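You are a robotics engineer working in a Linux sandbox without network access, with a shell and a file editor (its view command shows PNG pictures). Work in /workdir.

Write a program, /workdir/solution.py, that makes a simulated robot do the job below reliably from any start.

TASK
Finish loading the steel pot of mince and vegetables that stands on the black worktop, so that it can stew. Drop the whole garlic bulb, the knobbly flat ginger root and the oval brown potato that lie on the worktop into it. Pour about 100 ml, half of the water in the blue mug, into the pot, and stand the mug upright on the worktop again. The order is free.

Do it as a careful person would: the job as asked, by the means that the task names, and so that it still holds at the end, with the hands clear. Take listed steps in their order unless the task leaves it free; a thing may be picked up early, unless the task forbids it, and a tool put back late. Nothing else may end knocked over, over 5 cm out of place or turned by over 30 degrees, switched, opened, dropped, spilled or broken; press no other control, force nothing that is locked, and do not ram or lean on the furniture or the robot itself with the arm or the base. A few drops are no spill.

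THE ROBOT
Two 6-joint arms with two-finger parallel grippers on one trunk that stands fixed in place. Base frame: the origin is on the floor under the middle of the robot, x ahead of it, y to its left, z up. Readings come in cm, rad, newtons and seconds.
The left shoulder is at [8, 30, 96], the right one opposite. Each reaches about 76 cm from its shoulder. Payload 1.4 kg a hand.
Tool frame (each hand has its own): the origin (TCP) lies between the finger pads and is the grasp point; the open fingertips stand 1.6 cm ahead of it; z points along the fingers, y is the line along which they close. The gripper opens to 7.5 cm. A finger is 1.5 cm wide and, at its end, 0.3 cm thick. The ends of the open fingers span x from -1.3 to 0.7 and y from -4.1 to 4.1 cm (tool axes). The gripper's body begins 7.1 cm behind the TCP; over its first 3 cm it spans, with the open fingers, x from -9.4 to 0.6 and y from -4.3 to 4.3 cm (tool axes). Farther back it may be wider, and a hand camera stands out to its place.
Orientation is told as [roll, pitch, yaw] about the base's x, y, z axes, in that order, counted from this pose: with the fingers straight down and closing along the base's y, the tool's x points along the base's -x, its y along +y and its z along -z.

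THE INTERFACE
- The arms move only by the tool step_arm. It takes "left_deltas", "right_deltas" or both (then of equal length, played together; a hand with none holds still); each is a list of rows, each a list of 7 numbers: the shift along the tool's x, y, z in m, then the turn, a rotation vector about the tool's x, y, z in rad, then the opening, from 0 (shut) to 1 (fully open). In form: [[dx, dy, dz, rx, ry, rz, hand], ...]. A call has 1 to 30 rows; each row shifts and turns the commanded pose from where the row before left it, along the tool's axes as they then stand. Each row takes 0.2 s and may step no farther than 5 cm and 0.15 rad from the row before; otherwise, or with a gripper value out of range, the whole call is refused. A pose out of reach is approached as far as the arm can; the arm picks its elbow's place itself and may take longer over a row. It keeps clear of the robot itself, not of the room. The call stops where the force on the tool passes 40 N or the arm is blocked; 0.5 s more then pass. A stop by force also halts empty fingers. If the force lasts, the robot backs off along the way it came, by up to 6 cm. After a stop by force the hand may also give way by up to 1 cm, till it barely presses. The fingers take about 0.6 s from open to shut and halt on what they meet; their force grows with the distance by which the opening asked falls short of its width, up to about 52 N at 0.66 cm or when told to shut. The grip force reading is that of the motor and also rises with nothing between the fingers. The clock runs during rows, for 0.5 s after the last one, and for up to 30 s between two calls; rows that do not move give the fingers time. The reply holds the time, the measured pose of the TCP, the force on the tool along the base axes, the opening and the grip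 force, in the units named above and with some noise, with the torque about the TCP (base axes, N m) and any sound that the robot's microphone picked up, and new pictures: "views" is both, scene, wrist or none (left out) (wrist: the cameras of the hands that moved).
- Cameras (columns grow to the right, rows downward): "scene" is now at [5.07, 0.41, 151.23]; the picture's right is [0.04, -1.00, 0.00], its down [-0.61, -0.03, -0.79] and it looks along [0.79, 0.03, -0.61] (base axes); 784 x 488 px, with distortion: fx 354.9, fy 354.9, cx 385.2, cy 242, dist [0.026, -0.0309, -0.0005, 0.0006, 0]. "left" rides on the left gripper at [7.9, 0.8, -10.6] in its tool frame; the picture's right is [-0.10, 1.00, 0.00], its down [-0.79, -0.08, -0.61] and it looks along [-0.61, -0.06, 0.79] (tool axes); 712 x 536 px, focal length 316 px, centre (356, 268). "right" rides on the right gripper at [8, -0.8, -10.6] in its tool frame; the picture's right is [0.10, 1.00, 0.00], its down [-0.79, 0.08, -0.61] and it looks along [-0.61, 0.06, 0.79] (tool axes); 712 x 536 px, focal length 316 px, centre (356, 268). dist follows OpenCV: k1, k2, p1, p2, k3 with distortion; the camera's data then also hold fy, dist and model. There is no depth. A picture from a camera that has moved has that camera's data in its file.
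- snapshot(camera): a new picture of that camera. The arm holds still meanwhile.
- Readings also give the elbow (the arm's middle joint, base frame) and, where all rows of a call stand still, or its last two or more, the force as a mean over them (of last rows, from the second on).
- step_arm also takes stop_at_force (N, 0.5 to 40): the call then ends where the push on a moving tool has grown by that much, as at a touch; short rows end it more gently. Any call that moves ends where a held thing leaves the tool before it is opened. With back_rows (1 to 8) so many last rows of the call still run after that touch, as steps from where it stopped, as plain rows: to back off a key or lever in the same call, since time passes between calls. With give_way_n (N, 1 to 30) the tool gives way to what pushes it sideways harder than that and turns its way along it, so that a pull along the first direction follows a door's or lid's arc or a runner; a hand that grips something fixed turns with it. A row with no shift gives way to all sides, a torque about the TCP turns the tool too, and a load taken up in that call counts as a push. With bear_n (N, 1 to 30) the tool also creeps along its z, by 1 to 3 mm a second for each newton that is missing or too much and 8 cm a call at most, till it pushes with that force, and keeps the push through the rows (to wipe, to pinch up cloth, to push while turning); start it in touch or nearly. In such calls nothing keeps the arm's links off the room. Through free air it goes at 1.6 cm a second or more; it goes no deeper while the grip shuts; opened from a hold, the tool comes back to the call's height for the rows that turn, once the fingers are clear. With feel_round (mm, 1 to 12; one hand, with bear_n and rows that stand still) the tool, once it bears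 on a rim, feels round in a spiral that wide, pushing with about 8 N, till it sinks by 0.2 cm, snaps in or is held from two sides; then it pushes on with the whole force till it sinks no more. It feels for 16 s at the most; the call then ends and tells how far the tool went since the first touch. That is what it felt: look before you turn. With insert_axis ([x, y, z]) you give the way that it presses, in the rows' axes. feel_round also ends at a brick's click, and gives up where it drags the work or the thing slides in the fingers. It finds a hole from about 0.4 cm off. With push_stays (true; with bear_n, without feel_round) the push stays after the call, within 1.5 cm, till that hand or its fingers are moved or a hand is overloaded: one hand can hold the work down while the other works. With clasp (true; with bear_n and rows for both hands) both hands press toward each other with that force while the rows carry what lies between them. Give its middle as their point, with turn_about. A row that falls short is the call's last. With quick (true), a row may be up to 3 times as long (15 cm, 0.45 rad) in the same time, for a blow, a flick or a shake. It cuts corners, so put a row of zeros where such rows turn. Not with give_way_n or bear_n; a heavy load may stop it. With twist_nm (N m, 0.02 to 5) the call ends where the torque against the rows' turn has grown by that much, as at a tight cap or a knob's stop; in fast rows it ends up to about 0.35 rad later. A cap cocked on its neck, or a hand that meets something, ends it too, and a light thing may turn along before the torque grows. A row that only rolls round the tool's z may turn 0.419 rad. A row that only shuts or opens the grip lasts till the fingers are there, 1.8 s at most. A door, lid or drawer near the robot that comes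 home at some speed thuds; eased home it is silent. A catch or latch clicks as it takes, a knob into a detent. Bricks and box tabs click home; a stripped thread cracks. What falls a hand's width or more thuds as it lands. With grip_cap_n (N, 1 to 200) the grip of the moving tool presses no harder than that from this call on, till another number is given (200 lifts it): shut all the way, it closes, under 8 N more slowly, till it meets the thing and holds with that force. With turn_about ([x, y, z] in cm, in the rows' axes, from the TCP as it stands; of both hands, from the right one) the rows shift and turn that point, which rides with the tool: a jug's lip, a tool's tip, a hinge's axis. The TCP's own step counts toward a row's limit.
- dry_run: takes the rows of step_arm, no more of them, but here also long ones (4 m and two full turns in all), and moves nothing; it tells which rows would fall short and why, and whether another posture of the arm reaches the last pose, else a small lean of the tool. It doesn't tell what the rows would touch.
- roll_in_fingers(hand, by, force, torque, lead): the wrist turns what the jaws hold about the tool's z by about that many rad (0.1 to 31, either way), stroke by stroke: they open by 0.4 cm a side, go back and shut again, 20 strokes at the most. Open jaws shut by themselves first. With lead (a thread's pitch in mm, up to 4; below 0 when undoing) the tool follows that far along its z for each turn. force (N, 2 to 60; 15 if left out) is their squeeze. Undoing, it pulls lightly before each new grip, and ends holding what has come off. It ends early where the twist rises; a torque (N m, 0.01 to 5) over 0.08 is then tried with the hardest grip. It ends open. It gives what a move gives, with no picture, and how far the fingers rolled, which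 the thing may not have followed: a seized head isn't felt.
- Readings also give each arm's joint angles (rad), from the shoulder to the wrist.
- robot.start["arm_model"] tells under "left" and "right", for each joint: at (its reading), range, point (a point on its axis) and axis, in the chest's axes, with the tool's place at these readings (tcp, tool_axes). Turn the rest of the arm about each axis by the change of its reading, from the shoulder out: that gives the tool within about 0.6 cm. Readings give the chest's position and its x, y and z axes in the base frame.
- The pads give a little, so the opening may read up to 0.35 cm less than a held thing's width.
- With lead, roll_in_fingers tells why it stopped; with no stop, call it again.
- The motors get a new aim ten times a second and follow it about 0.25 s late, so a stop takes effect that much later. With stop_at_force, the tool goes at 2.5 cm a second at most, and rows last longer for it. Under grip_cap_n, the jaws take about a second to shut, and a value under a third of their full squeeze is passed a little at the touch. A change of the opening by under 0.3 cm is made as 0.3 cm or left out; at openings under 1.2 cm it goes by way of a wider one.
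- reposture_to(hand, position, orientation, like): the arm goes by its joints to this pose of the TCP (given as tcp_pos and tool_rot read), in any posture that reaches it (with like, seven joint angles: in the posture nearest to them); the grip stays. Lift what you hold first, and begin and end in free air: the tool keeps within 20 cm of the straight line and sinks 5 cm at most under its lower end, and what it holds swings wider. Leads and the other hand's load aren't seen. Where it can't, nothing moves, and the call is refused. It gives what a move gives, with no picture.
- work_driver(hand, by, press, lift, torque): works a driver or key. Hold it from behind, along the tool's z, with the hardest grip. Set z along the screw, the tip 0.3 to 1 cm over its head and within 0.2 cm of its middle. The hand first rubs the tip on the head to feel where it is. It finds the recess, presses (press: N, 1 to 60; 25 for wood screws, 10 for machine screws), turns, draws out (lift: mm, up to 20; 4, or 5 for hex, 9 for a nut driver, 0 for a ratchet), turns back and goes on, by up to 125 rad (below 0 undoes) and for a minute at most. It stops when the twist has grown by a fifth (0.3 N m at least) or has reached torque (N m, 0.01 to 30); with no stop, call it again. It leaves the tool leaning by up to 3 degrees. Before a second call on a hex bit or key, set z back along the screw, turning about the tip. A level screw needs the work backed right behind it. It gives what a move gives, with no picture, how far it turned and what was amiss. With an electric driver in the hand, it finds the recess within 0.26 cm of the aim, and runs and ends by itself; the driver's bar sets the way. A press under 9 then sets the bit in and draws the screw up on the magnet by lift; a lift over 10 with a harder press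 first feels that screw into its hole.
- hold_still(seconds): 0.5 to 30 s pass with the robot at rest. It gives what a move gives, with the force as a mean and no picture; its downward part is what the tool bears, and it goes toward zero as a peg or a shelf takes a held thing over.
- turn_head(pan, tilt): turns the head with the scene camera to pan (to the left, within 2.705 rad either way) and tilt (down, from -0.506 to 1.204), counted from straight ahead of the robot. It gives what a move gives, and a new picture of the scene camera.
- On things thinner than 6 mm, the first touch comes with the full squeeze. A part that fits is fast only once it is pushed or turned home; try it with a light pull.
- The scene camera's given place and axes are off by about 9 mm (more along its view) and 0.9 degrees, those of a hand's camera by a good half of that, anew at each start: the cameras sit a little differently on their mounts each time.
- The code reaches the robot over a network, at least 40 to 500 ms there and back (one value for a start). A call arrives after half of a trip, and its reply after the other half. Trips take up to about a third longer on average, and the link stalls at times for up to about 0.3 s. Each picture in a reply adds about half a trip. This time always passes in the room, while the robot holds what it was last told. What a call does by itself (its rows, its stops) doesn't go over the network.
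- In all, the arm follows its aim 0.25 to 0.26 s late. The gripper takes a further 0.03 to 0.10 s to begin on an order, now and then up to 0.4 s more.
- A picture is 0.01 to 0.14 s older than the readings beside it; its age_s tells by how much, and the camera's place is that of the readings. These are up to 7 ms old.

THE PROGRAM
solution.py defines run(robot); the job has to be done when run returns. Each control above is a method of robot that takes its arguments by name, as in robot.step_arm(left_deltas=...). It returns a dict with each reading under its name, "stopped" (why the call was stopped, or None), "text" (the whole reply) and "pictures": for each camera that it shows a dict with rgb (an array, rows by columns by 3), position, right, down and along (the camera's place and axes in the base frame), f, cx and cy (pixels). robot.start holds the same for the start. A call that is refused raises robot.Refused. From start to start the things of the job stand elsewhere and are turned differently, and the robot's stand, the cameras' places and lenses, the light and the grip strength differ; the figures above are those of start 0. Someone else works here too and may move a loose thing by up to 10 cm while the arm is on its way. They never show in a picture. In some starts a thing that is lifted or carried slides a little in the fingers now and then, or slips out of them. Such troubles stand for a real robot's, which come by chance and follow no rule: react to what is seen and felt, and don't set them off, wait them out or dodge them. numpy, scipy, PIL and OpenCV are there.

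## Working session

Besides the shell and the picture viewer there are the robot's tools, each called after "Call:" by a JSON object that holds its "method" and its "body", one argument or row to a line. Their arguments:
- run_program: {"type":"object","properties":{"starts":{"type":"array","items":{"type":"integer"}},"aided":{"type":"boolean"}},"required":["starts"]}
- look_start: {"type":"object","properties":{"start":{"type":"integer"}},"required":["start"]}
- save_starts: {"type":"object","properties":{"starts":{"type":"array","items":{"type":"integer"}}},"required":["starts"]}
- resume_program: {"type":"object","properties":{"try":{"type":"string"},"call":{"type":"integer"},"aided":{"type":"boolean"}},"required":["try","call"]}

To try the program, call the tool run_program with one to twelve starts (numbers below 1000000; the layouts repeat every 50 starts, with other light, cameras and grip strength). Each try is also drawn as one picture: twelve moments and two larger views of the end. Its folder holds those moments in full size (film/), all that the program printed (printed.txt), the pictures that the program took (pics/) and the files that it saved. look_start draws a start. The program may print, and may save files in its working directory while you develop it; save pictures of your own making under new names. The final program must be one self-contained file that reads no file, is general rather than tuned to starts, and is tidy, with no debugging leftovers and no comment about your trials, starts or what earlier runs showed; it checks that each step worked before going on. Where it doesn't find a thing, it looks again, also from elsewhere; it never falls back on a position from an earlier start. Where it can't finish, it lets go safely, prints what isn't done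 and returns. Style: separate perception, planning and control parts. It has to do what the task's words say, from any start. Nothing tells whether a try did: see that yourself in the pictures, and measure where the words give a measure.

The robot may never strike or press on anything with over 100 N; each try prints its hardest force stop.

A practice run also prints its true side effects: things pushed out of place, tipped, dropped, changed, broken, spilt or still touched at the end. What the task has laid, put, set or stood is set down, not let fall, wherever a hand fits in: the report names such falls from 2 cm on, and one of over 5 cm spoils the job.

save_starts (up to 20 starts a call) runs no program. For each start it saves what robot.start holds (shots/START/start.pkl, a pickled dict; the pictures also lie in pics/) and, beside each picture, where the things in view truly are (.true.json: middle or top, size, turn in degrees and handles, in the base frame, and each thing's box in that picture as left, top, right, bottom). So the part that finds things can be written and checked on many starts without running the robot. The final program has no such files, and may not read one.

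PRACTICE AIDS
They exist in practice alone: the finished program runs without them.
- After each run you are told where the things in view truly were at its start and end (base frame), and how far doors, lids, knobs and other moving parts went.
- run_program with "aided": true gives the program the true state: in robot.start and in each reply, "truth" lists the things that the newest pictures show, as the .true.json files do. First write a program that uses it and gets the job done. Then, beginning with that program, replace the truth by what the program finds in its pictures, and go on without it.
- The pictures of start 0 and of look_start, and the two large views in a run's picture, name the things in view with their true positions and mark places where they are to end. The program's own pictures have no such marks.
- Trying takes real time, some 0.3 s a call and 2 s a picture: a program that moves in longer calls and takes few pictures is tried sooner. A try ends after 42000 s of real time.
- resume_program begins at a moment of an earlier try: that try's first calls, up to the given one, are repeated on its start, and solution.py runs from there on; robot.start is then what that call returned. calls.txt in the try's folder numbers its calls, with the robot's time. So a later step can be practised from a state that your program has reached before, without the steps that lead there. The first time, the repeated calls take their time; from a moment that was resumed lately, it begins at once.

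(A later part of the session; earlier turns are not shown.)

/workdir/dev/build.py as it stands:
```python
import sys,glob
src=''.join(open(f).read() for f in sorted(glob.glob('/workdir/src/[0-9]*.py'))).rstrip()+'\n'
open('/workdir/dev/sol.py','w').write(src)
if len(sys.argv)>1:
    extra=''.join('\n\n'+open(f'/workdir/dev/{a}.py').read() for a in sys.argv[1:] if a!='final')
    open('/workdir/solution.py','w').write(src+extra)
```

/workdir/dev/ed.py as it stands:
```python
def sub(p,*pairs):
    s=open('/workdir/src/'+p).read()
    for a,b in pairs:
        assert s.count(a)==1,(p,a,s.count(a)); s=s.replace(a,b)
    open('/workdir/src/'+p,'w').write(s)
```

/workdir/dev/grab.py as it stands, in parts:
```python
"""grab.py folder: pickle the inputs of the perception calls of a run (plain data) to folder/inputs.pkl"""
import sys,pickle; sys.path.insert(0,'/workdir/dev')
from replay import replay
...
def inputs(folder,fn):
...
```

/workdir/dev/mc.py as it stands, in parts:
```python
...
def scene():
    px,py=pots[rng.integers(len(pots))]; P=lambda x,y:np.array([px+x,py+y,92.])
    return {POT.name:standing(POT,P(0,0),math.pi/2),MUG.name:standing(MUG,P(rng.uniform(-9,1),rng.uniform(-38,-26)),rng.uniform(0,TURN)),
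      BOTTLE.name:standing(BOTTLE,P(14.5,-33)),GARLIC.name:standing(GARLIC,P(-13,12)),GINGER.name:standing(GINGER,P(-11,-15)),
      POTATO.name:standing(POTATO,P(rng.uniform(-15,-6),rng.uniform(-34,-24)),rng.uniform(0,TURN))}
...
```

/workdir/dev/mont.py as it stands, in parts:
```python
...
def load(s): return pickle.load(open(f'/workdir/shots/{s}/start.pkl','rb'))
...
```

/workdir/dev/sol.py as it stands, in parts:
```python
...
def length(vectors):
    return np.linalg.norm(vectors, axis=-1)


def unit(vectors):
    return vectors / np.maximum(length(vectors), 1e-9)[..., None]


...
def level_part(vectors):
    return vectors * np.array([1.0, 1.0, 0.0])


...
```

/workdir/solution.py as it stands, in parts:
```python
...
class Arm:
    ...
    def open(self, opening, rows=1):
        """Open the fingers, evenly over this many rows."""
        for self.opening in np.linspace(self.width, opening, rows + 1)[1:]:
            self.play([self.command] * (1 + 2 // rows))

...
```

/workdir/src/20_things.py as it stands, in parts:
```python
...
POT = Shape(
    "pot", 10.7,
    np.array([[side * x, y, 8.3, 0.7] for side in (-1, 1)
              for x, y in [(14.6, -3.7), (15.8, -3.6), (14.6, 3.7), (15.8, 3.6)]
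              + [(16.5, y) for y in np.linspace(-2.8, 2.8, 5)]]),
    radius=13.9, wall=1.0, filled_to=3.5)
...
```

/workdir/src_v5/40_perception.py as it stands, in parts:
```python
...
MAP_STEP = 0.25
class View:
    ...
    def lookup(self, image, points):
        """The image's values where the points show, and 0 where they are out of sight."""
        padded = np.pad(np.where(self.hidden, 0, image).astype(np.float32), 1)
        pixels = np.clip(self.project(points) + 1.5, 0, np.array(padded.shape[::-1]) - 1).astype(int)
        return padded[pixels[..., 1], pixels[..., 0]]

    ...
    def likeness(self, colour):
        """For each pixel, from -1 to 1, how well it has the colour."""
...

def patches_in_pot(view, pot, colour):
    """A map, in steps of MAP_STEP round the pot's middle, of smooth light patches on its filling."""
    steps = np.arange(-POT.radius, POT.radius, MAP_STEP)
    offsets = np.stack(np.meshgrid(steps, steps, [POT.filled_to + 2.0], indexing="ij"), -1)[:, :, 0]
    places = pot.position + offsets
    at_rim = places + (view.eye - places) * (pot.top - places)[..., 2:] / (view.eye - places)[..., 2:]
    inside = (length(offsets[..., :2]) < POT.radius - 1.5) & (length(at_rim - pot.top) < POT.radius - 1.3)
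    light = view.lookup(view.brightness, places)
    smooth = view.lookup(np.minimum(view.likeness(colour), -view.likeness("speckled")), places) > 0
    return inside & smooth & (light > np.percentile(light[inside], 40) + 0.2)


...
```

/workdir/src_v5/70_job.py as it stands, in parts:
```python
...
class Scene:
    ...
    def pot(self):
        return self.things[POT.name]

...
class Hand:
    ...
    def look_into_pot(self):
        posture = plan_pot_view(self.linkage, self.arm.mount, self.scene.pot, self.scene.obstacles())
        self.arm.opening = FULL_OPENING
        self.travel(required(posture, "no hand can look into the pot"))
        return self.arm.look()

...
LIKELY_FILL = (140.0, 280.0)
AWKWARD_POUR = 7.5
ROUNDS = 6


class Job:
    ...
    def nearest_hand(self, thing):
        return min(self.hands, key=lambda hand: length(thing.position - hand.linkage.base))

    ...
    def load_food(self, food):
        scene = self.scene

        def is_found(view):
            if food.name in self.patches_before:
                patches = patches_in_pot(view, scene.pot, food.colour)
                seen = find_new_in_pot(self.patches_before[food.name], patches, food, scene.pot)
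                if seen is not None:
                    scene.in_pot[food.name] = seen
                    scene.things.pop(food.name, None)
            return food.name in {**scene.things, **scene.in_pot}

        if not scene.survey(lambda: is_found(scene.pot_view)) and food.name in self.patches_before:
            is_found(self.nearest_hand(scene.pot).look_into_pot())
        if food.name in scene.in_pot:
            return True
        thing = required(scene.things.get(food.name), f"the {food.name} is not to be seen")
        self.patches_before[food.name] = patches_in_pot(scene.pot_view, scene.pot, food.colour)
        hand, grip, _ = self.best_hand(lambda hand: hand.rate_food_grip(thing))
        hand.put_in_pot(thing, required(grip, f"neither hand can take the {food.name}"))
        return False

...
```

```bash
cd /workdir; cat > dev/e6.py <<'E'
import sys; sys.path.insert(0,'/workdir/dev')
from ed import sub
sub('40_perception.py',
('''def patches_in_pot(view, pot, colour):
    """A map, in steps of MAP_STEP round the pot's middle, of smooth light patches on its filling."""
''','''def patches_in_pot(view, pot, colour, band=math.inf):
    """A map, in steps of MAP_STEP round the pot's middle, of smooth light patches on its filling.

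    Only a band of this width, counted from the wall nearest to the robot, is mapped.
    """
'''),
('''    at_rim = places + (view.eye - places) * (pot.top - places)[..., 2:] / (view.eye - places)[..., 2:]
    inside = (length(offsets[..., :2]) < POT.radius - 1.5) & (length(at_rim - pot.top) < POT.radius - 1.3)
    light = view.lookup(view.brightness, places)
    smooth = view.lookup(np.minimum(view.likeness(colour), -view.likeness("speckled")), places) > 0
    return inside & smooth & (light > np.percentile(light[inside], 40) + 0.2)
''','''    sight = (view.eye - places) / (view.eye - places)[..., 2:]
    at_filling, at_rim = (offsets + sight * (height - offsets[..., 2:]) for height in (POT.filled_to, POT.height))
    inside = np.maximum(length(at_filling[..., :2]), length(at_rim[..., :2])) < POT.radius - 1.3
    near = offsets @ unit(level_part(pot.position)) < band - POT.radius
    light = view.lookup(view.brightness, places)
    smooth = view.lookup(np.minimum(view.likeness(colour), -view.likeness("speckled")), places) > 0
    return inside & near & smooth & (light > np.percentile(light[inside], 40) + 0.2)
'''))
sub('70_job.py',
('''        def is_found(view):
            if food.name in self.patches_before:
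                patches = patches_in_pot(view, scene.pot, food.colour)
''','''        def is_found(view, band=math.inf):
            if food.name in self.patches_before:
                patches = patches_in_pot(view, scene.pot, food.colour, band)
'''),
('''            is_found(self.nearest_hand(scene.pot).look_into_pot())
''','''            is_found(self.nearest_hand(scene.pot).look_into_pot(), HIDDEN_BAND)
'''),
('''AWKWARD_POUR = 7.5
''','''AWKWARD_POUR = 7.5
HIDDEN_BAND = 10.0          # of the pot's filling, hidden from the head by the near wall or next to that
'''))
E
python3 dev/e6.py; python3 dev/build.py; time python3 dev/grab.py runs/020_start113 runs/020_start114 runs/020_start115 runs/020_start117 >/dev/null 2>&1 & 
cd /workdir; time python3 dev/grab.py runs/020_start116 runs/020_start118 runs/020_start119 2>&1 | tail -3; wait; ls runs/*/inputs.pkl
```

```text
Looking again: the garlic bulb is 1.8 cm from where it was.
Done: the three foods are in the pot, and about 109 ml of water.
Done: the three foods are in the pot, and about 106 ml of water.
runs/011_start14/inputs.pkl
runs/011_start18/inputs.pkl
runs/011_start50/inputs.pkl
runs/011_start54/inputs.pkl
runs/013_start100/inputs.pkl
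runs/013_start101/inputs.pkl
runs/013_start102/inputs.pkl
runs/013_start103/inputs.pkl
runs/013_start104/inputs.pkl
runs/013_start105/inputs.pkl
runs/014_start102/inputs.pkl
runs/014_start105/inputs.pkl
runs/014_start106/inputs.pkl
runs/014_start54/inputs.pkl
runs/020_start113/inputs.pkl
runs/020_start114/inputs.pkl
runs/020_start115/inputs.pkl
runs/020_start116/inputs.pkl
runs/020_start117/inputs.pkl
runs/020_start118/inputs.pkl
runs/020_start119/inputs.pkl
real	2m35.370s
user	1m54.617s
sys	0m8.045s

real	3m8.112s
user	2m24.273s
sys	0m10.938s
```

```bash
cd /workdir; cat > dev/q2.py <<'E'
import sys,glob; sys.path.insert(0,'/workdir/dev')
from sol import *; from grab import inputs
import os
for f in sorted(glob.glob('runs/0[12]*/inputs.pkl')):
    f=os.path.dirname(f); cs=inputs(f,'patches_in_pot'); out=[]; before=None; prev=None
    for c in cs:
        v,pot,col=c['args'][:3]; hand=v.rgb.shape[1]==712
        m=patches_in_pot(v,pot,col,10.0 if hand else math.inf)
        def area(a,b): return ndimage.binary_opening(b&~ndimage.binary_dilation(a),np.ones((4,4))).sum()/16
        if hand: out.append('HAND%d:%.1f(old %.1f)'%(c['i'],area(gb[0],m),area(gb[1],c['res']))); continue
        if before is not None and before[2]==col and c['i']-before[3]>5:
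            out.append('%d%s:%.0f(%.0f)'%(c['i'],col[0],area(before[0],m),area(before[1],c['res']))); gb=before
        before=(m,c['res'],col,c['i'])
    print(f[5:],' '.join(out))
E
python3 dev/q2.py; grep -h POTLOOK runs/020*/dbg.txt | cut -c1-140; grep -h "survey" runs/020*/dbg.txt | awk 'NR%12==1' | cut -c1-60
```

```text
011_start14 27t:56(55) 44t:0(0) 63t:22(22) 84w:21(22)
011_start18 31t:30(29) 48t:40(40) 64w:24(25)
011_start50 30t:51(51) 47t:0(0) 61t:11(10) 76w:22(23)
011_start54 24t:44(41) 40t:0(0) 56t:0(0) 70t:30(30) 84w:24(26)
013_start100 28t:52(52) 44t:30(28) 63w:15(15)
013_start101 26t:38(39) 41t:35(36) 59w:7(7)
013_start102 28t:45(45) 44t:33(32) 58w:22(23)
013_start103 24t:38(35) 44t:35(37) 60w:19(20)
013_start104 26t:48(46) 41t:27(29) 59w:26(27)
013_start105 25t:42(42) 41t:0(0) 64w:20(20)
014_start102 28t:45(44) 44t:32(32) 62w:24(26)
014_start105 25t:45(42) 40t:30(29) 65w:0(0) 78w:22(22)
014_start106 26t:43(45) 44t:31(31) 62w:20(20)
014_start54 24t:42(42) 40t:28(28) 58w:23(24)
020_start113 24t:41(41) 38t:30(31) HAND40:0.0(old 29.7) 61w:11(12)
020_start114 28t:43(42) 45t:12(12) HAND47:1.0(old 19.1) 66w:12(14)
020_start115 26t:46(46) 45t:0(0) 60t:28(27) HAND62:0.0(old 41.7) 84w:22(23)
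020_start116 30t:44(41) 44t:32(33) HAND46:0.0(old 26.2) 65w:23(24)
020_start117 27t:48(44) 49t:0(0) HAND55:0.0(old 3.9) HAND57:0.0(old 13.6) 76w:22(22)
020_start118 27t:23(21) 51t:0(0) 74t:34(34) HAND76:15.1(old 47.6) 101w:24(25)
020_start119 24t:46(46) 39t:31(31) HAND41:0.0(old 43.2) 59w:22(23)
[40|117s] POTLOOK [53.04  8.4  94.5 ] [52.79  8.15 94.5 ] {'name': 'ginger root', 'centre': [52.2, 8.3, 97.5], 'size': [9.3, 6.6, 2.8], 'yaw
[47|117s] POTLOOK [68.35  1.97 94.5 ] [68.6   2.72 94.5 ] {'name': 'ginger root', 'centre': [68.1, 3.6, 97.1], 'size': [9.3, 6.6, 2.8], 'yaw
[62|163s] POTLOOK [58.65 11.39 94.5 ] [58.65 12.39 94.5 ] {'name': 'ginger root', 'centre': [57.6, 12.0, 97.4], 'size': [9.3, 6.6, 2.8], 'ya
[46|121s] POTLOOK [58.67 10.9  94.5 ] [58.42 12.9  94.5 ] {'name': 'ginger root', 'centre': [59.6, 13.8, 97.7], 'size': [9.3, 6.6, 2.8], 'ya
[57|158s] POTLOOK [64.8   1.21 94.5 ] [65.55  1.21 94.5 ] {'name': 'ginger root', 'centre': [28.5, 8.0, 1.4], 'size': [9.3, 6.6, 2.8], 'yaw'
[76|184s] POTLOOK [67.47 17.16 94.5 ] [68.47 17.91 94.5 ] {'name': 'ginger root', 'centre': [69.7, 18.8, 97.1], 'size': [9.3, 6.6, 2.8], 'ya
[41|120s] POTLOOK [56.53 10.58 94.5 ] [56.78 11.58 94.5 ] {'name': 'ginger root', 'centre': [56.6, 11.5, 97.4], 'size': [9.3, 6.6, 2.8], 'ya
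[11|28s] survey {'pot': (50.7, 5.1, 90), 'mug': (50.2, -20.3
[49|124s] survey {'pot': (66.7, 6.6, 90), 'mug': (66.3, -25.
[84|216s] survey {'pot': (57.2, 7.0, 90), 'mug': (55.7, -21.
[11|30s] survey {'pot': (57.4, 8.4, 90), 'mug': (53.4, -27.9
[32|84s] survey {'pot': (65.6, 15.9, 90), 'mug': (64.7, -18.
[25|71s] survey {'pot': (56.1, 7.0, 90), 'mug': (53.2, -29.6
```

```bash
cd /workdir; awk 'length>120{print FILENAME": "FNR}' src/*.py; python3 dev/build.py final; python3 - <<'E'
import ast,re,collections
src=open('/workdir/solution.py').read(); t=ast.parse(src)
names=collections.Counter(re.findall(r'[A-Za-z_]\w*',src))
for n in ast.walk(t):
    if isinstance(n,(ast.FunctionDef,ast.ClassDef)) and names[n.name]<2: print('unused def',n.name)
    if isinstance(n,ast.Name) and isinstance(n.ctx,ast.Store) and names[n.id]<2: print('unused name',n.id)
    if isinstance(n,ast.Attribute) and isinstance(n.ctx,ast.Store) and names[n.attr]<2: print('unused attr',n.attr)
    if isinstance(n,ast.alias) and names[(n.asname or n.name)]<2: print('unused import',n.name)
    if isinstance(n,ast.FunctionDef):
        body=ast.get_source_segment(src,n); c=collections.Counter(re.findall(r'[A-Za-z_]\w*',body))
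        for a in n.args.args:
            if c[a.arg]<2 and a.arg!='self': print('unused arg',n.name,a.arg)
        for m in ast.walk(n):
            if isinstance(m,ast.Name) and isinstance(m.ctx,ast.Store) and c[m.id]<2 and m.id!='_': print('unused local',n.name,m.id)
E
python3 dev/mc2.py 12
```

```text
unused def run
unused def __matmul__
unused def __getitem__
potato fail [0. 0. 0.] over rim [7.  7.8 9. ] gap [2.2 2.3 2.8] forward [-0.9 -0.6 -0.3] t [0.3 0.4]
ginger root fail [0. 0. 0.] over rim [ 7.3  8.5 11.6] gap [2.1 2.3 2.6] forward [-1.8 -1.7 -0.7] t [0.4 0.6]
garlic bulb fail [0. 0. 0.] over rim [5.1 6.3 7.7] gap [2.4 2.5 2.6] forward [-1.2 -1.2 -0.7] t [0.3 0.4]
```

Call:
{"method": "run_program", "body": {
  "starts": [20,21,22,23],
  "aided": false
}}

```text
start 20: the program ran to its end; ended at 284 s after 110 calls; force stops 0; side effects: none; picture: runs/021_start20/film.png
truly, at the start (base frame, cm): garlic bulb middle [38.0, 14.2, 94.6], turned -90.0 degrees; steel pot middle [51.0, 2.2, 97.3], turned -90.0 degrees; ginger root middle [40.0, -12.8, 93.4], turned 0.0 degrees; potato middle [38.5, -22.8, 94.6], turned 0.0 degrees; mug middle [53.5, -24.9, 96.7], turned -94.0 degrees; black worktop top [69.0, -56.0, 92.0], turned -90.0 degrees; front right burner knob middle [42.3, 33.0, 82.8], turned to 0.0 degrees (shut 0.0, open 170.0); back right burner knob middle [42.3, 40.5, 82.8], turned to 0.0 degrees (shut 0.0, open 170.0); jar lid middle [49.0, -60.0, 102.0], turned -90.0 degrees; wooden spoon middle [49.1, -45.8, 92.6], turned 0.0 degrees; garlic paste jar middle [49.0, -60.0, 97.1], turned -90.0 degrees; medium burner cap middle [59.2, 43.1, 91.9], turned -90.0 degrees; oven temperature knob middle [42.3, 61.8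, 82.8], turned to 0.0 degrees (shut 0.0, open 270.0); pan support middle [71.5, 42.8, 91.8], turned -90.0 degrees; sunflower oil bottle middle [65.5, -30.8, 105.6], turned -120.0 degrees
truly, at the end (base frame, cm): garlic bulb middle [56.8, -1.7, 96.7], turned -104.0 degrees; steel pot middle [51.0, 2.2, 97.3], turned -90.0 degrees; ginger root middle [53.6, 7.6, 97.0], turned 59.0 degrees; potato middle [46.9, 0.8, 96.8], turned 28.0 degrees; mug middle [53.6, -24.9, 96.7], turned -92.0 degrees; black worktop top [69.0, -56.0, 92.0], turned -90.0 degrees; jar lid middle [49.0, -60.0, 102.0], turned -90.0 degrees; wooden spoon middle [49.1, -45.8, 92.6], turned 0.0 degrees; back right burner knob middle [42.3, 40.5, 82.8], turned to 0.0 degrees (shut 0.0, open 170.0); garlic paste jar middle [49.0, -60.0, 97.1], turned -90.0 degrees; front right burner knob middle [42.3, 33.0, 82.8], turned to 0.0 degrees (shut 0.0, open 170.0); medium burner cap middle [59.2, 43.1, 91.9], turned -90.0 degrees; oven temperature knob middle [42.3, 61.8, 82.8], turned to 0.0 degrees (shut 0.0, open 270.0); lid middle [65.5, -30.8, 118.7], turned -120.0 degrees; sunflower oil bottle middle [65.5, -30.8, 105.6], turned -120.0 degrees; onion bowl middle [68.5, -43.3, 95.7], turned -90.0 degrees
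truly, parts that move: front right burner knob turns from 0 (shut) to 170 (open) degrees: 0 at the start, 0 to 0 on the way, 0 at the end; back right burner knob turns from 0 (shut) to 170 (open) degrees: 0 at the start, 0 to 0 on the way, 0 at the end; oven temperature knob turns from 0 (shut) to 270 (open) degrees: 0 at the start, 0 to 0 on the way, 0 at the end; top drawer slides from 0 (shut) to 475 (open) mm: 0 at the start, 0 to 0 on the way, 0 at the end; second drawer slides from 0 (shut) to 475 (open) mm: 0 at the start, 0 to 0 on the way, 0 at the end; back left burner knob turns from 0 (shut) to 170 (open) degrees: 0 at the start, 0 to 0 on the way, 0 at the end
Done: the three foods are in the pot, and about 100 ml of water.

start 21: the program ran to its end; ended at 365 s after 120 calls; force stops 0; side effects: none; picture: runs/021_start21/film.png
truly, at the start (base frame, cm): garlic bulb middle [63.0, 20.1, 94.6], turned -90.0 degrees; steel pot middle [76.0, 8.1, 97.3], turned -90.0 degrees; ginger root middle [65.0, -6.9, 93.4], turned 0.0 degrees; potato middle [61.4, -18.4, 94.6], turned -72.0 degrees; mug middle [74.1, -25.9, 96.7], turned -152.0 degrees; black worktop top [94.0, -51.0, 92.0], turned -90.0 degrees; front right burner knob middle [67.3, 38.0, 82.8], turned to 0.0 degrees (shut 0.0, open 170.0); wooden spoon middle [74.1, -39.9, 92.6], turned 0.0 degrees; garlic paste jar middle [74.0, -55.0, 97.1], turned -90.0 degrees; left pan cupboard door middle [62.9, -39.1, 51.6], turned to 0.0 degrees (shut 0.0, open 108.0); jar lid middle [74.0, -55.0, 102.0], turned -90.0 degrees
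truly, at the end (base frame, cm): garlic bulb middle [72.5, 10.0, 98.0], turned -65.0 degrees; steel pot middle [76.1, 8.3, 97.3], turned -90.0 degrees; ginger root middle [66.9, -4.4, 93.4], turned -35.0 degrees; potato middle [69.7, 5.5, 97.8], turned -160.0 degrees; mug middle [74.1, -25.9, 96.7], turned -152.0 degrees; black worktop top [94.0, -51.0, 92.0], turned -90.0 degrees
truly, parts that move: front right burner knob turns from 0 (shut) to 170 (open) degrees: 0 at the start, 0 to 0 on the way, 0 at the end; left pan cupboard door turns from 0 (shut) to 108 (open) degrees: 0 at the start, 0 to 0 on the way, 0 at the end; top drawer slides from 0 (shut) to 475 (open) mm: 0 at the start, 0 to 0 on the way, 0 at the end; second drawer slides from 0 (shut) to 475 (open) mm: 0 at the start, 0 to 0 on the way, 0 at the end; back right burner knob turns from 0 (shut) to 170 (open) degrees: 0 at the start, 0 to 0 on the way, 0 at the end
Looking again: the fingers have not shut on the ginger root as they should.
Looking again: the mug cannot be taken.
Looking again: the mug cannot be taken.
Looking again: the mug cannot be taken.
Looking again: the mug cannot be taken.
Looking again: the mug cannot be taken.
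Looking again: the mug cannot be taken.
Looking again: the mug cannot be taken.
Looking again: the mug cannot be taken.
Looking again: the mug cannot be taken.
Looking again: the mug cannot be taken.
Looking again: the mug cannot be taken.
Looking again: the mug cannot be taken.
Not done: the water is not poured, or the mug not stood up again.

start 22: the program ran to its end; ended at 467 s after 181 calls; force stops 0; side effects: none; picture: runs/021_start22/film.png
truly, at the start (base frame, cm): garlic bulb middle [53.0, 20.0, 94.6], turned -90.0 degrees; steel pot middle [66.0, 8.0, 97.3], turned -90.0 degrees; ginger root middle [55.0, -7.0, 93.4], turned 0.0 degrees; potato middle [51.9, -16.3, 94.6], turned 6.0 degrees; mug middle [57.1, -29.6, 96.7], turned -125.0 degrees; black worktop top [84.0, -51.0, 92.0], turned -90.0 degrees; back right burner knob middle [57.3, 45.5, 82.8], turned to 0.0 degrees (shut 0.0, open 170.0); wooden spoon middle [64.1, -40.0, 92.6], turned 0.0 degrees; garlic paste jar middle [64.0, -55.0, 97.1], turned -90.0 degrees; jar lid middle [64.0, -55.0, 102.0], turned -90.0 degrees; medium burner cap middle [74.2, 48.1, 91.9], turned -90.0 degrees; left pan cupboard door middle [52.9, -39.1, 51.6], turned to 0.0 degrees (shut 0.0, open 108.0); sunflower oil bottle middle [80.5, -25.0, 105.6], turned -120.0 degrees; top drawer middle [72.7, 3.0, 78.9], slid to 0.0 (shut 0.0, open 47.5); onion bowl middle [83.5, -37.5, 95.7], turned -90.0 degrees
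truly, at the end (base frame, cm): garlic bulb middle [61.2, 14.2, 97.8], turned -91.0 degrees; steel pot middle [66.1, 8.1, 97.3], turned -90.0 degrees; ginger root middle [57.6, -5.3, 93.6], turned -15.0 degrees; potato middle [62.8, 7.1, 96.6], turned 27.0 degrees; mug middle [54.8, -12.6, 96.9], turned -108.0 degrees; black worktop top [84.0, -51.0, 92.0], turned -90.0 degrees; jar lid middle [64.0, -55.0, 102.0], turned -90.0 degrees; garlic paste jar middle [64.0, -55.0, 97.1], turned -90.0 degrees; back right burner knob middle [57.3, 45.5, 82.8], turned to 0.0 degrees (shut 0.0, open 170.0); front right burner knob middle [57.3, 38.0, 82.8], turned to 0.0 degrees (shut 0.0, open 170.0); wooden spoon middle [64.1, -40.0, 92.6], turned 0.0 degrees
truly, parts that move: back right burner knob turns from 0 (shut) to 170 (open) degrees: 0 at the start, 0 to 0 on the way, 0 at the end; left pan cupboard door turns from 0 (shut) to 108 (open) degrees: 0 at the start, 0 to 0 on the way, 0 at the end; top drawer slides from 0 (shut) to 475 (open) mm: 0 at the start, 0 to 0 on the way, 0 at the end; front right burner knob turns from 0 (shut) to 170 (open) degrees: 0 at the start, 0 to 0 on the way, 0 at the end; second drawer slides from 0 (shut) to 475 (open) mm: 0 at the start, 0 to 0 on the way, 0 at the end
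Looking again: the potato is 1.8 cm from where it was.
Looking again: the fingers have not shut on the ginger root as they should.
Looking again: the ginger root is not to be seen.
Looking again: the ginger root is not to be seen.
Looking again: the ginger root is not to be seen.
Looking again: the mug is not to be seen standing.
Looking again: the mug is not to be seen standing.
Looking again: the mug is not to be seen standing.
Looking again: the mug is not to be seen standing.
Looking again: the mug is not to be seen standing.
Looking again: the mug is not to be seen standing.
Looking again: the mug is not to be seen standing.
Looking again: the mug is not to be seen standing.
Looking again: the mug is not to be seen standing.
Looking again: the mug is not to be seen standing.
Looking again: the mug is not to be seen standing.
Not done: the water is not poured, or the mug not stood up again.

start 23: the program ran to its end; ended at 339 s after 116 calls; force stops 0; side effects: none; picture: runs/021_start23/film.png
truly, at the start (base frame, cm): garlic bulb middle [43.0, 18.3, 94.6], turned -90.0 degrees; steel pot middle [56.0, 6.3, 97.3], turned -90.0 degrees; ginger root middle [45.0, -8.7, 93.4], turned 0.0 degrees; potato middle [42.5, -29.9, 94.6], turned -90.0 degrees; mug middle [55.6, -23.3, 96.7], turned -20.0 degrees; black worktop top [74.0, -51.0, 92.0], turned -90.0 degrees; front right burner knob middle [47.3, 38.0, 82.8], turned to 0.0 degrees (shut 0.0, open 170.0); wooden spoon middle [54.1, -41.7, 92.6], turned 0.0 degrees; garlic paste jar middle [54.0, -55.0, 97.1], turned -90.0 degrees; jar lid middle [54.0, -55.0, 102.0], turned -90.0 degrees; medium burner cap middle [64.2, 48.1, 91.9], turned -90.0 degrees; left pan cupboard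 door middle [42.9, -39.1, 51.6], turned to 0.0 degrees (shut 0.0, open 108.0); top drawer middle [62.7, 3.0, 78.9], slid to 0.0 (shut 0.0, open 47.5); onion bowl middle [73.5, -39.2, 95.7], turned -90.0 degrees
truly, at the end (base frame, cm): garlic bulb middle [54.1, 16.1, 98.4], turned -147.0 degrees; steel pot middle [56.0, 6.3, 97.3], turned -90.0 degrees; ginger root middle [51.3, 10.3, 96.2], turned 29.0 degrees; potato middle [53.5, 4.6, 96.9], turned 27.0 degrees; mug middle [55.5, -23.6, 96.7], turned -24.0 degrees; black worktop top [74.0, -51.0, 92.0], turned -90.0 degrees; jar lid middle [54.0, -55.0, 102.0], turned -90.0 degrees; garlic paste jar middle [54.0, -55.0, 97.1], turned -90.0 degrees; wooden spoon middle [54.1, -41.7, 92.6], turned 0.0 degrees; back right burner knob middle [47.3, 45.5, 82.8], turned to 0.0 degrees (shut 0.0, open 170.0); front right burner knob middle [47.3, 38.0, 82.8], turned to 0.0 degrees (shut 0.0, open 170.0); medium burner cap middle [64.2, 48.1, 91.9], turned -90.0 degrees; oven temperature knob middle [47.3, 66.8, 82.8], turned to 0.0 degrees (shut 0.0, open 270.0)
truly, parts that move: front right burner knob turns from 0 (shut) to 170 (open) degrees: 0 at the start, 0 to 0 on the way, 0 at the end; left pan cupboard door turns from 0 (shut) to 108 (open) degrees: 0 at the start, 0 to 0 on the way, 0 at the end; top drawer slides from 0 (shut) to 475 (open) mm: 0 at the start, 0 to 0 on the way, 0 at the end; back right burner knob turns from 0 (shut) to 170 (open) degrees: 0 at the start, 0 to 0 on the way, 0 at the end; oven temperature knob turns from 0 (shut) to 270 (open) degrees: 0 at the start, 0 to 0 on the way, 0 at the end; second drawer slides from 0 (shut) to 475 (open) mm: 0 at the start, 0 to 0 on the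 way, 0 at the end
Looking again: the potato is 1.8 cm from where it was.
Looking again: the ginger root is not where it was.
Looking again: the garlic bulb is 2.0 cm from where it was.
Done: the three foods are in the pot, and about 99 ml of water.
```

```bash
cd /workdir; ls runs/021_start21 runs/021_start21/pics | head -80; cat runs/021_start21/calls.txt | tr '\n' ';' | cut -c1-3000
```

```text
runs/021_start21:
calls.txt
film
film.png
pics
printed.txt
solution.py

runs/021_start21/pics:
000_left.json
000_left.png
000_right.json
000_right.png
000_scene.json
000_scene.png
005_right.json
005_right.png
012_left.json
012_left.png
015_scene.json
015_scene.png
018_right.json
018_right.png
023_right.json
023_right.png
034_scene.json
034_scene.png
042_scene.json
042_scene.png
043_scene.json
043_scene.png
046_right.json
046_right.png
050_right.json
050_right.png
064_scene.json
064_scene.png
065_scene.json
065_scene.png
066_scene.json
066_scene.png
067_scene.json
067_scene.png
068_scene.json
068_scene.png
072_left.json
072_left.png
076_scene.json
076_scene.png
078_left.json
078_left.png
081_left.json
081_left.png
088_scene.json
088_scene.png
093_scene.json
093_scene.png
094_scene.json
094_scene.png
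096_right.json
096_right.png
099_scene.json
099_scene.png
101_right.json
101_right.png
104_scene.json
104_scene.png
106_right.json
106_right.png
109_scene.json
109_scene.png
111_right.json
111_right.png
114_scene.json
114_scene.png
116_right.json
116_right.png
119_scene.json
119_scene.png
121_right.json
1 2.1 s step_arm;2 5.2 s step_arm;3 8.9 s step_arm;4 9.9 s step_arm;5 13.8 s step_arm;6 15.9 s step_arm;7 19.1 s step_arm;8 22.8 s step_arm;9 23.9 s step_arm;10 27.8 s step_arm;11 29.2 s turn_head;12 35.8 s step_arm;13 36.8 s step_arm;14 39.5 s step_arm;15 40.8 s step_arm;16 42.0 s step_arm;17 43.1 s step_arm;18 45.6 s step_arm;19 46.8 s step_arm;20 48.1 s step_arm;21 49.4 s step_arm;22 51.6 s step_arm;23 53.8 s step_arm;24 59.8 s step_arm;25 61.2 s turn_head;26 64.5 s step_arm;27 65.8 s step_arm;28 67.1 s step_arm;29 68.9 s step_arm;30 75.8 s step_arm;31 77.1 s turn_head;32 80.6 s turn_head;33 87.6 s step_arm;34 88.7 s step_arm;35 91.4 s step_arm;36 92.7 s step_arm;37 93.8 s step_arm;38 96.6 s step_arm;39 97.8 s step_arm;40 99.0 s step_arm;41 101.8 s step_arm;42 103.0 s step_arm;43 104.3 s step_arm;44 106.1 s step_arm;45 107.4 s step_arm;46 110.2 s step_arm;47 115.7 s step_arm;48 117.1 s turn_head;49 120.1 s turn_head;50 123.0 s turn_head;51 125.5 s turn_head;52 128.2 s turn_head;53 136.4 s step_arm;54 138.2 s step_arm;55 139.4 s step_arm;56 146.7 s step_arm;57 148.7 s step_arm;58 150.2 s turn_head;59 156.3 s step_arm;60 157.4 s step_arm;61 160.3 s step_arm;62 161.4 s step_arm;63 164.3 s step_arm;64 165.6 s step_arm;65 168.5 s step_arm;66 170.9 s step_arm;67 174.3 s step_arm;68 175.7 s turn_head;69 178.9 s step_arm;70 180.6 s step_arm;71 186.7 s step_arm;72 188.1 s turn_head;73 190.3 s turn_head;74 196.5 s step_arm;75 197.6 s step_arm;76 203.4 s step_arm;77 204.8 s turn_head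;78 211.2 s step_arm;79 212.2 s step_arm;80 218.3 s step_arm;81 219.6 s turn_head;82 225.9 s step_arm;83 227.0 s step_arm;84 232.9 s step_arm;85 234.3 s turn_head;86 240.7 s step_arm;87 241.7 s step_arm;88 247.7 s step_arm;89 249.1 s turn_head;90 255.3 s step_arm;91 256.4 s step_arm;92 262.4 s step_arm;93 263.8 s turn_head;94 270.3 s step_arm;95 271.4 s step_arm;96 277.6 s step_arm;97 278.9 s turn_head;98 285.3 s step_arm;99 286.3 s step_arm;100 292.2 s step_arm;101 293.6 s turn_head;102 299.9 s step_arm;103 301.0 s step_arm;104 306.9 s step_arm;105 308.2 s turn_head;106 314.5 s step_arm;107 315.5 s step_arm;108 321.6 s step_arm;109 322.9 s turn_head;110 329.2 s step_arm;111 330.3 s step_arm;112 336.2 s step_arm;113 337.6 s turn_head;114 343.6 s step_arm;115 344.8 s step_arm;116 350.5 s step_arm;117 351.9 s turn_head;118 358.0 s step_arm;119 359.2 s step_arm;120 365.1 s step_arm;
```

View /workdir/runs/021_start21/film.png

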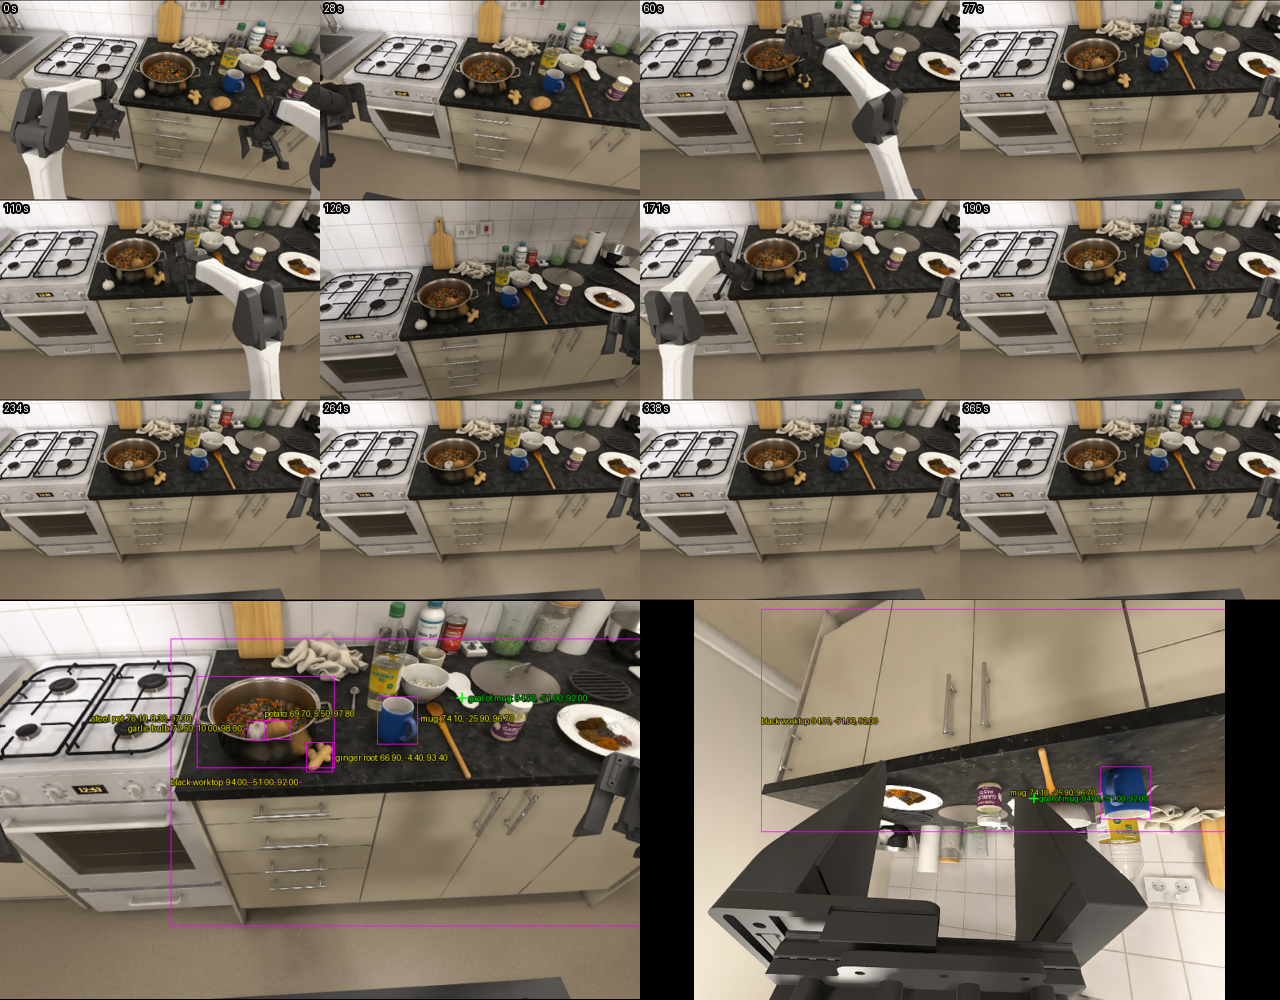

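View /workdir/runs/021_start22/film.png

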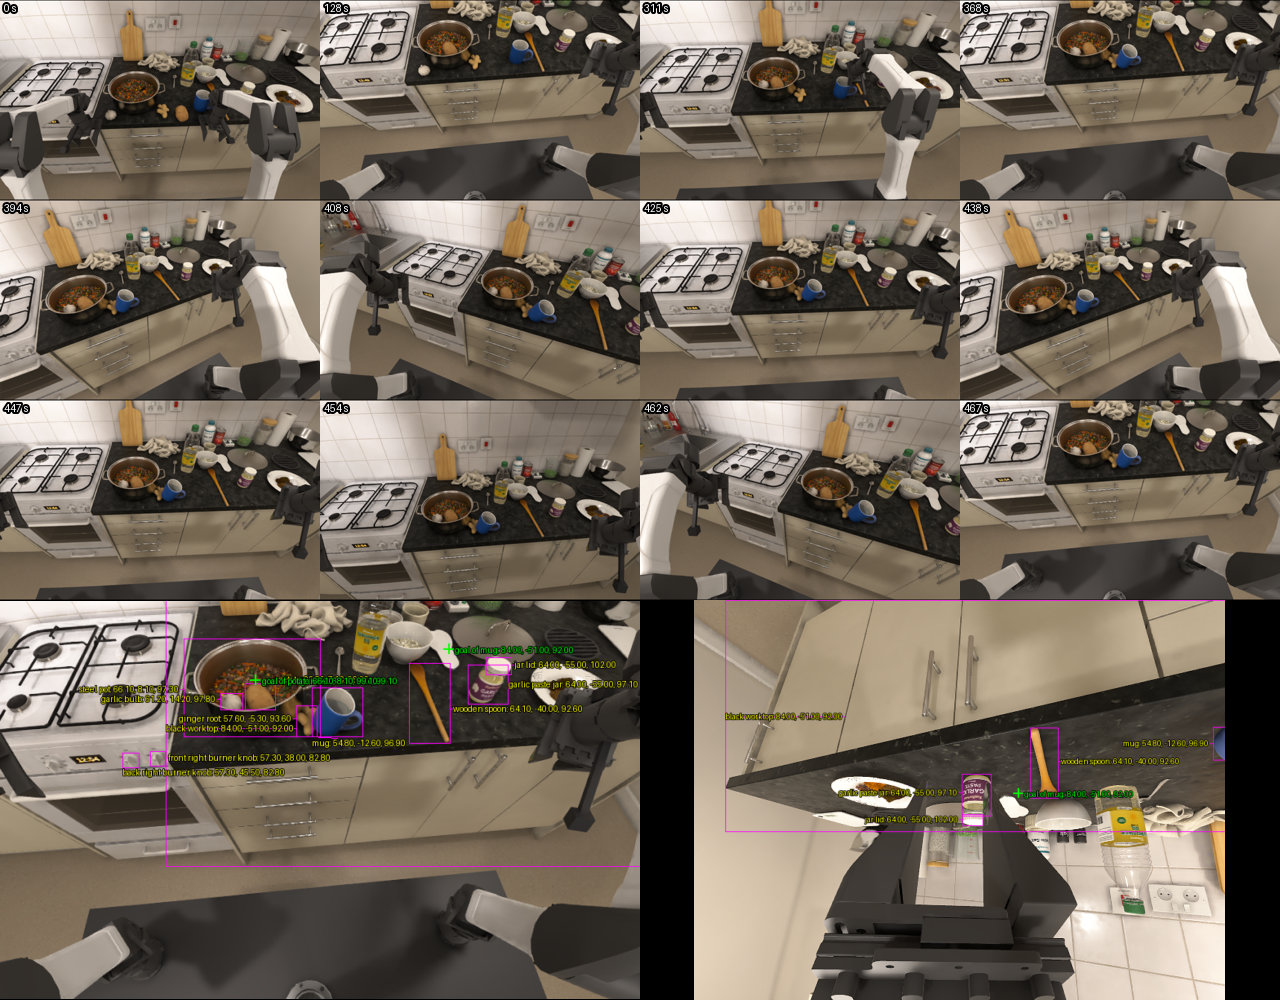

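```bash
cd /workdir; ls -ld --time-style=full-iso runs/02[01]_*/film.png runs/021_*/solution.py solution.py; ls runs/021_start22/pics | grep png | tr '\n' ' '; cat dev/mont.py dev/draw.py; ls shots | tr '\n' ' '
```

```text
-rw-r--r-- 1 agent agent 1689723 1970-01-01 00:00:00.000000000 +0000 runs/020_start113/film.png
-rw-r--r-- 1 agent agent 1704335 1970-01-01 00:00:00.000000000 +0000 runs/020_start114/film.png
-rw-r--r-- 1 agent agent 1720612 1970-01-01 00:00:00.000000000 +0000 runs/020_start115/film.png
-rw-r--r-- 1 agent agent 1740563 1970-01-01 00:00:00.000000000 +0000 runs/020_start116/film.png
-rw-r--r-- 1 agent agent 1778584 1970-01-01 00:00:00.000000000 +0000 runs/020_start117/film.png
-rw-r--r-- 1 agent agent 1651055 1970-01-01 00:00:00.000000000 +0000 runs/020_start118/film.png
-rw-r--r-- 1 agent agent 1703296 1970-01-01 00:00:00.000000000 +0000 runs/020_start119/film.png
-rw-r--r-- 1 agent agent 1744284 1970-01-01 00:00:00.000000000 +0000 runs/021_start20/film.png
-rw-r--r-- 1 agent agent   94277 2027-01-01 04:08:42.867439868 +0000 runs/021_start20/solution.py
-rw-r--r-- 1 agent agent 1493611 1970-01-01 00:00:00.000000000 +0000 runs/021_start21/film.png
-rw-r--r-- 1 agent agent   94277 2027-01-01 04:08:44.246463855 +0000 runs/021_start21/solution.py
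-rw-r--r-- 1 agent agent 1694420 1970-01-01 00:00:00.000000000 +0000 runs/021_start22/film.png
-rw-r--r-- 1 agent agent   94277 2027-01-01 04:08:44.062334443 +0000 runs/021_start22/solution.py
-rw-r--r-- 1 agent agent 1725677 1970-01-01 00:00:00.000000000 +0000 runs/021_start23/film.png
-rw-r--r-- 1 agent agent   94277 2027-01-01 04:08:44.418523178 +0000 runs/021_start23/solution.py
-rw-r--r-- 1 agent agent   94277 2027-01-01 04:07:13.590325882 +0000 solution.py
000_left.png 000_right.png 000_scene.png 005_right.png 012_left.png 014_scene.png 017_right.png 020_scene.png 023_right.png 025_right.png 033_scene.png 041_scene.png 042_scene.png 045_right.png 050_right.png 061_scene.png 062_scene.png 063_scene.png 064_scene.png 065_scene.png 068_left.png 071_scene.png 072_scene.png 073_scene.png 074_scene.png 075_scene.png 077_left.png 080_scene.png 081_scene.png 082_scene.png 083_scene.png 084_scene.png 086_left.png 089_scene.png 090_scene.png 091_scene.png 092_scene.png 093_scene.png 096_left.png 100_scene.png 102_left.png 104_left.png 115_scene.png 119_scene.png 120_scene.png 122_right.png 125_right.png 127_right.png 131_right.png 132_scene.png 134_right.png 136_right.png 151_scene.png 152_scene.png 153_scene.png 154_scene.png 155_scene.png 156_scene.png 157_scene.png 158_scene.png 159_scene.png 160_scene.png 161_scene.png 162_scene.png 163_scene.png 164_scene.png 165_scene.png 166_scene.png 167_scene.png 168_scene.png 169_scene.png 170_scene.png 171_scene.png 172_scene.png 173_scene.png 174_scene.png 175_scene.png 176_scene.png 177_scene.png 178_scene.png 179_scene.png 180_scene.png 181_scene.png 182_scene.png 183_scene.png 184_scene.png 185_scene.png 186_scene.png 187_scene.png 188_scene.png 189_scene.png 190_scene.png 191_scene.png 192_scene.png 193_scene.png 194_scene.png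 195_scene.png 196_scene.png 197_scene.png 198_scene.png 199_scene.png 200_scene.png 201_scene.png 202_scene.png 203_scene.png 204_scene.png 205_scene.png import sys,pickle,json,numpy as np,cv2
def load(s): return pickle.load(open(f'/workdir/shots/{s}/start.pkl','rb'))
def truth(s): 
    t={}
    for c in ('right','left','scene'):
        for x in json.load(open(f'/workdir/shots/{s}/pics/000_{c}.true.json'))['things']: t[x['name']]=x
    return t
if __name__=='__main__':
    ss=[int(a) for a in sys.argv[2:]]
    ims=[]
    for s in ss:
        im=load(s)['pictures']['scene']['rgb'][:,:,::-1].copy()
        cv2.putText(im,str(s),(10,30),0,1,(0,0,255),2); ims.append(im)
    cv2.imwrite(sys.argv[1],np.vstack([np.hstack(ims[i:i+2]) for i in range(0,len(ims),2)]))
from sol import *
def overlay(v,things,centre=None,S=3,size=(760,440),mask=True):
    im=v.rgb[:,:,::-1].copy()
    if mask: im[v.hidden]=im[v.hidden]*.6+np.array([60,0,0])
    im=im.clip(0,255).astype(np.uint8)
    u=v.centre if centre is None else v.project(np.asarray(centre,float)); o=np.array(size)/2-S*u
    im=cv2.warpAffine(im,np.array([[S,0,o[0]],[0,S,o[1]]]),size,flags=cv2.INTER_CUBIC if S>1 else cv2.INTER_AREA)
    for th in things:
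        if th is None: continue
        if th.shape is BOTTLE: P=[rim_outline(v,th,4.4,h)[0] for h in (0,15)]
        else:
            P=[o_[0][o_[2]] for _,o_ in outlines(v,th)]
            if th.shape.radius: P.append(th.balls[:,:3])
        for p in v.project(np.vstack(P))*S+o: cv2.circle(im,(int(p[0]*4),int(p[1]*4)),4,(0,255,0),-1,cv2.LINE_AA,2)
    return im
def label(im,t): cv2.putText(im,str(t),(5,18),0,.55,(0,0,255),2); return im
def grid(ims,cols,out='/workdir/view/s.png'):
    ims=list(ims)
    while len(ims)%cols: ims.append(np.zeros_like(ims[0]))
    cv2.imwrite(out,np.vstack([np.hstack(ims[i:i+cols]) for i in range(0,len(ims),cols)]))
0 1 10 11 12 13 14 15 16 17 18 19 2 3 4 5 6 7 8 9 
```

```bash
cd /workdir; python3 - <<'E'
import json,glob
for d in sorted(glob.glob('shots/*'),key=lambda s:int(s.split('/')[1])):
    for f in glob.glob(d+'/**/*scene.true.json',recursive=True):
        t=json.load(open(f)); t=t.get('things',t) if isinstance(t,dict) else t
        g={x['name']:x for x in t}
        print(d,[ (n[:6],g[n].get('centre',g[n].get('top'))[:2]) for n in ('steel pot','mug','potato','black worktop') if n in g])
E
```

```text
shots/0 [('steel ', [63.9, 10.0]), ('mug', [64.9, -16.5]), ('potato', [51.4, -15.0]), ('black ', [84.0, -51.0])]
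shots/1 [('steel ', [56.0, 1.9]), ('mug', [47.2, -36.2]), ('potato', [49.9, -22.3]), ('black ', [74.0, -56.0])]
shots/2 [('steel ', [54.4, 10.0]), ('mug', [49.6, -25.2]), ('potato', [41.9, -15.0]), ('black ', [74.0, -51.0])]
shots/3 [('steel ', [51.0, 1.2]), ('mug', [50.1, -36.4]), ('potato', [36.7, -28.3]), ('black ', [69.0, -56.0])]
shots/4 [('steel ', [56.0, 10.0]), ('mug', [55.3, -25.2]), ('potato', [42.0, -21.2]), ('black ', [74.0, -51.0])]
shots/5 [('steel ', [51.0, 3.9]), ('mug', [51.6, -25.5]), ('potato', [38.3, -23.0]), ('black ', [69.0, -56.0])]
shots/6 [('steel ', [56.0, 17.1]), ('mug', [49.9, -19.4]), ('potato', [49.6, -6.7]), ('black ', [74.0, -41.0])]
shots/7 [('steel ', [56.0, 3.4]), ('mug', [57.0, -30.1]), ('potato', [41.0, -22.2]), ('black ', [74.0, -56.0])]
shots/8 [('steel ', [56.0, 6.8]), ('mug', [56.4, -24.3]), ('potato', [41.5, -18.4]), ('black ', [74.0, -51.0])]
shots/9 [('steel ', [56.0, 8.5]), ('mug', [51.6, -17.6]), ('potato', [42.0, -22.1]), ('black ', [74.0, -51.0])]
shots/10 [('steel ', [53.7, 5.0]), ('mug', [54.1, -29.5]), ('potato', [41.2, -20.0]), ('black ', [74.0, -56.0])]
shots/11 [('steel ', [56.0, 6.4]), ('mug', [49.9, -30.0]), ('potato', [47.1, -17.6]), ('black ', [74.0, -51.0])]
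shots/12 [('steel ', [56.0, 1.6]), ('mug', [54.9, -30.4]), ('potato', [43.9, -32.4]), ('black ', [74.0, -56.0])]
shots/13 [('steel ', [50.1, 5.0]), ('mug', [49.2, -22.1]), ('potato', [37.6, -20.0]), ('black ', [69.0, -56.0])]
shots/14 [('steel ', [66.0, 7.1]), ('mug', [64.5, -26.3]), ('potato', [51.5, -17.5]), ('black ', [84.0, -51.0])]
shots/15 [('steel ', [56.0, 6.2]), ('mug', [54.5, -19.7]), ('potato', [42.8, -22.0]), ('black ', [74.0, -51.0])]
shots/16 [('steel ', [56.0, 10.0]), ('mug', [56.6, -21.0]), ('potato', [43.5, -15.0]), ('black ', [74.0, -51.0])]
shots/17 [('steel ', [56.0, 7.9]), ('mug', [51.0, -28.4]), ('potato', [41.8, -16.0]), ('black ', [74.0, -51.0])]
shots/18 [('steel ', [66.0, 16.1]), ('mug', [67.0, -18.6]), ('potato', [51.4, -13.3]), ('black ', [84.0, -41.0])]
shots/19 [('steel ', [56.0, 6.7]), ('mug', [51.6, -29.8]), ('potato', [48.8, -17.7]), ('black ', [74.0, -51.0])]
```

```bash
cd /workdir; ls runs/021_start21/film runs/021_start22/film; cat runs/021_start21/pics/046_right.json; cat runs/021_start22/calls.txt | tr '\n' ';' | sed 's/ s step_arm//g' | cut -c1-1500; python3 - <<'E'
import cv2,numpy as np
ims=[cv2.imread(f'/workdir/runs/021_start{s}/pics/{p}_right.png') for s,p in ((21,'046'),(21,'050'),(22,'045'),(22,'050'))]
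cv2.imwrite('/workdir/view/s.png',np.vstack([np.hstack(ims[:2]),np.hstack(ims[2:])]))
E
```

```text
runs/021_start21/film:
00_0s.png
01_28s.png
02_60s.png
03_77s.png
04_110s.png
05_126s.png
06_171s.png
07_190s.png
08_234s.png
09_264s.png
10_338s.png
11_365s.png

runs/021_start22/film:
00_0s.png
01_128s.png
02_311s.png
03_368s.png
04_394s.png
05_408s.png
06_425s.png
07_438s.png
08_447s.png
09_454s.png
10_462s.png
11_467s.png
{"position": [46.75, -12.08, 100.06], "right": [-0.2622, 0.9649, 0.0191], "down": [-0.0084, -0.0221, 0.9997], "along": [0.965, 0.262, 0.014], "f": 315.7, "cx": 356.0, "cy": 268.0, "age_s": 0.027}1 2.1;2 5.1;3 8.6;4 9.6;5 13.5;6 15.5;7 18.4;8 22.0;9 23.0;10 26.9;11 28.3 s turn_head;12 35.1;13 36.0;14 40.7;15 42.0 s turn_head;16 48.7;17 49.7;18 52.0;19 52.9;20 55.3;21 56.5;22 58.8;23 61.0;24 64.3;25 65.6 s turn_head;26 68.9;27 70.1;28 71.3;29 72.8;30 79.3;31 80.6 s turn_head;32 83.7 s turn_head;33 91.0;34 91.9;35 94.5;36 95.7;37 96.8;38 97.8;39 100.5;40 103.0;41 104.2;42 105.4;43 106.5;44 107.7;45 110.4;46 115.2;47 116.5 s turn_head;48 119.5 s turn_head;49 122.3 s turn_head;50 125.0 s turn_head;51 127.5 s turn_head;52 135.2;53 136.2;54 143.0;55 144.4 s turn_head;56 147.1 s turn_head;57 149.7 s turn_head;58 152.3 s turn_head;59 154.8 s turn_head;60 162.7;61 163.7;62 170.7;63 172.0 s turn_head;64 175.0 s turn_head;65 177.7 s turn_head;66 180.3 s turn_head;67 182.8 s turn_head;68 190.5;69 191.5;70 198.2;71 199.6 s turn_head;72 202.5 s turn_head;73 205.2 s turn_head;74 207.8 s turn_head;75 210.6 s turn_head;76 218.9;77 220.9;78 221.9;79 229.0;80 230.7;81 232.1 s turn_head;82 238.8;83 239.7;84 243.1;85 244.0;86 247.1;87 248.3;88 249.5;89 250.6;90 251.8;91 254.6;92 257.1;93 260.2;94 261.5 s turn_head;95 264.5;96 266.1;97 271.8;98 273.1 s turn_head;99 275.2 s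 turn_head;100 280.0;101 281.0;102 299.1;103 300.0;104 302.0;105 303.0;106 305.6;107 306.7;108 308.7;109 309.6;110 311.4 s turn_head;111 315.3;112 316.2;113 322.6;114 323.6;115 325.9;116 327.0;117 328.2;118 329.3;119 332.1;120 334.5;121 335.6;122 336.8;123 337.9;124 338.9;125 342.0;126 346.9;127 348.2 s turn_head;128 350.
```

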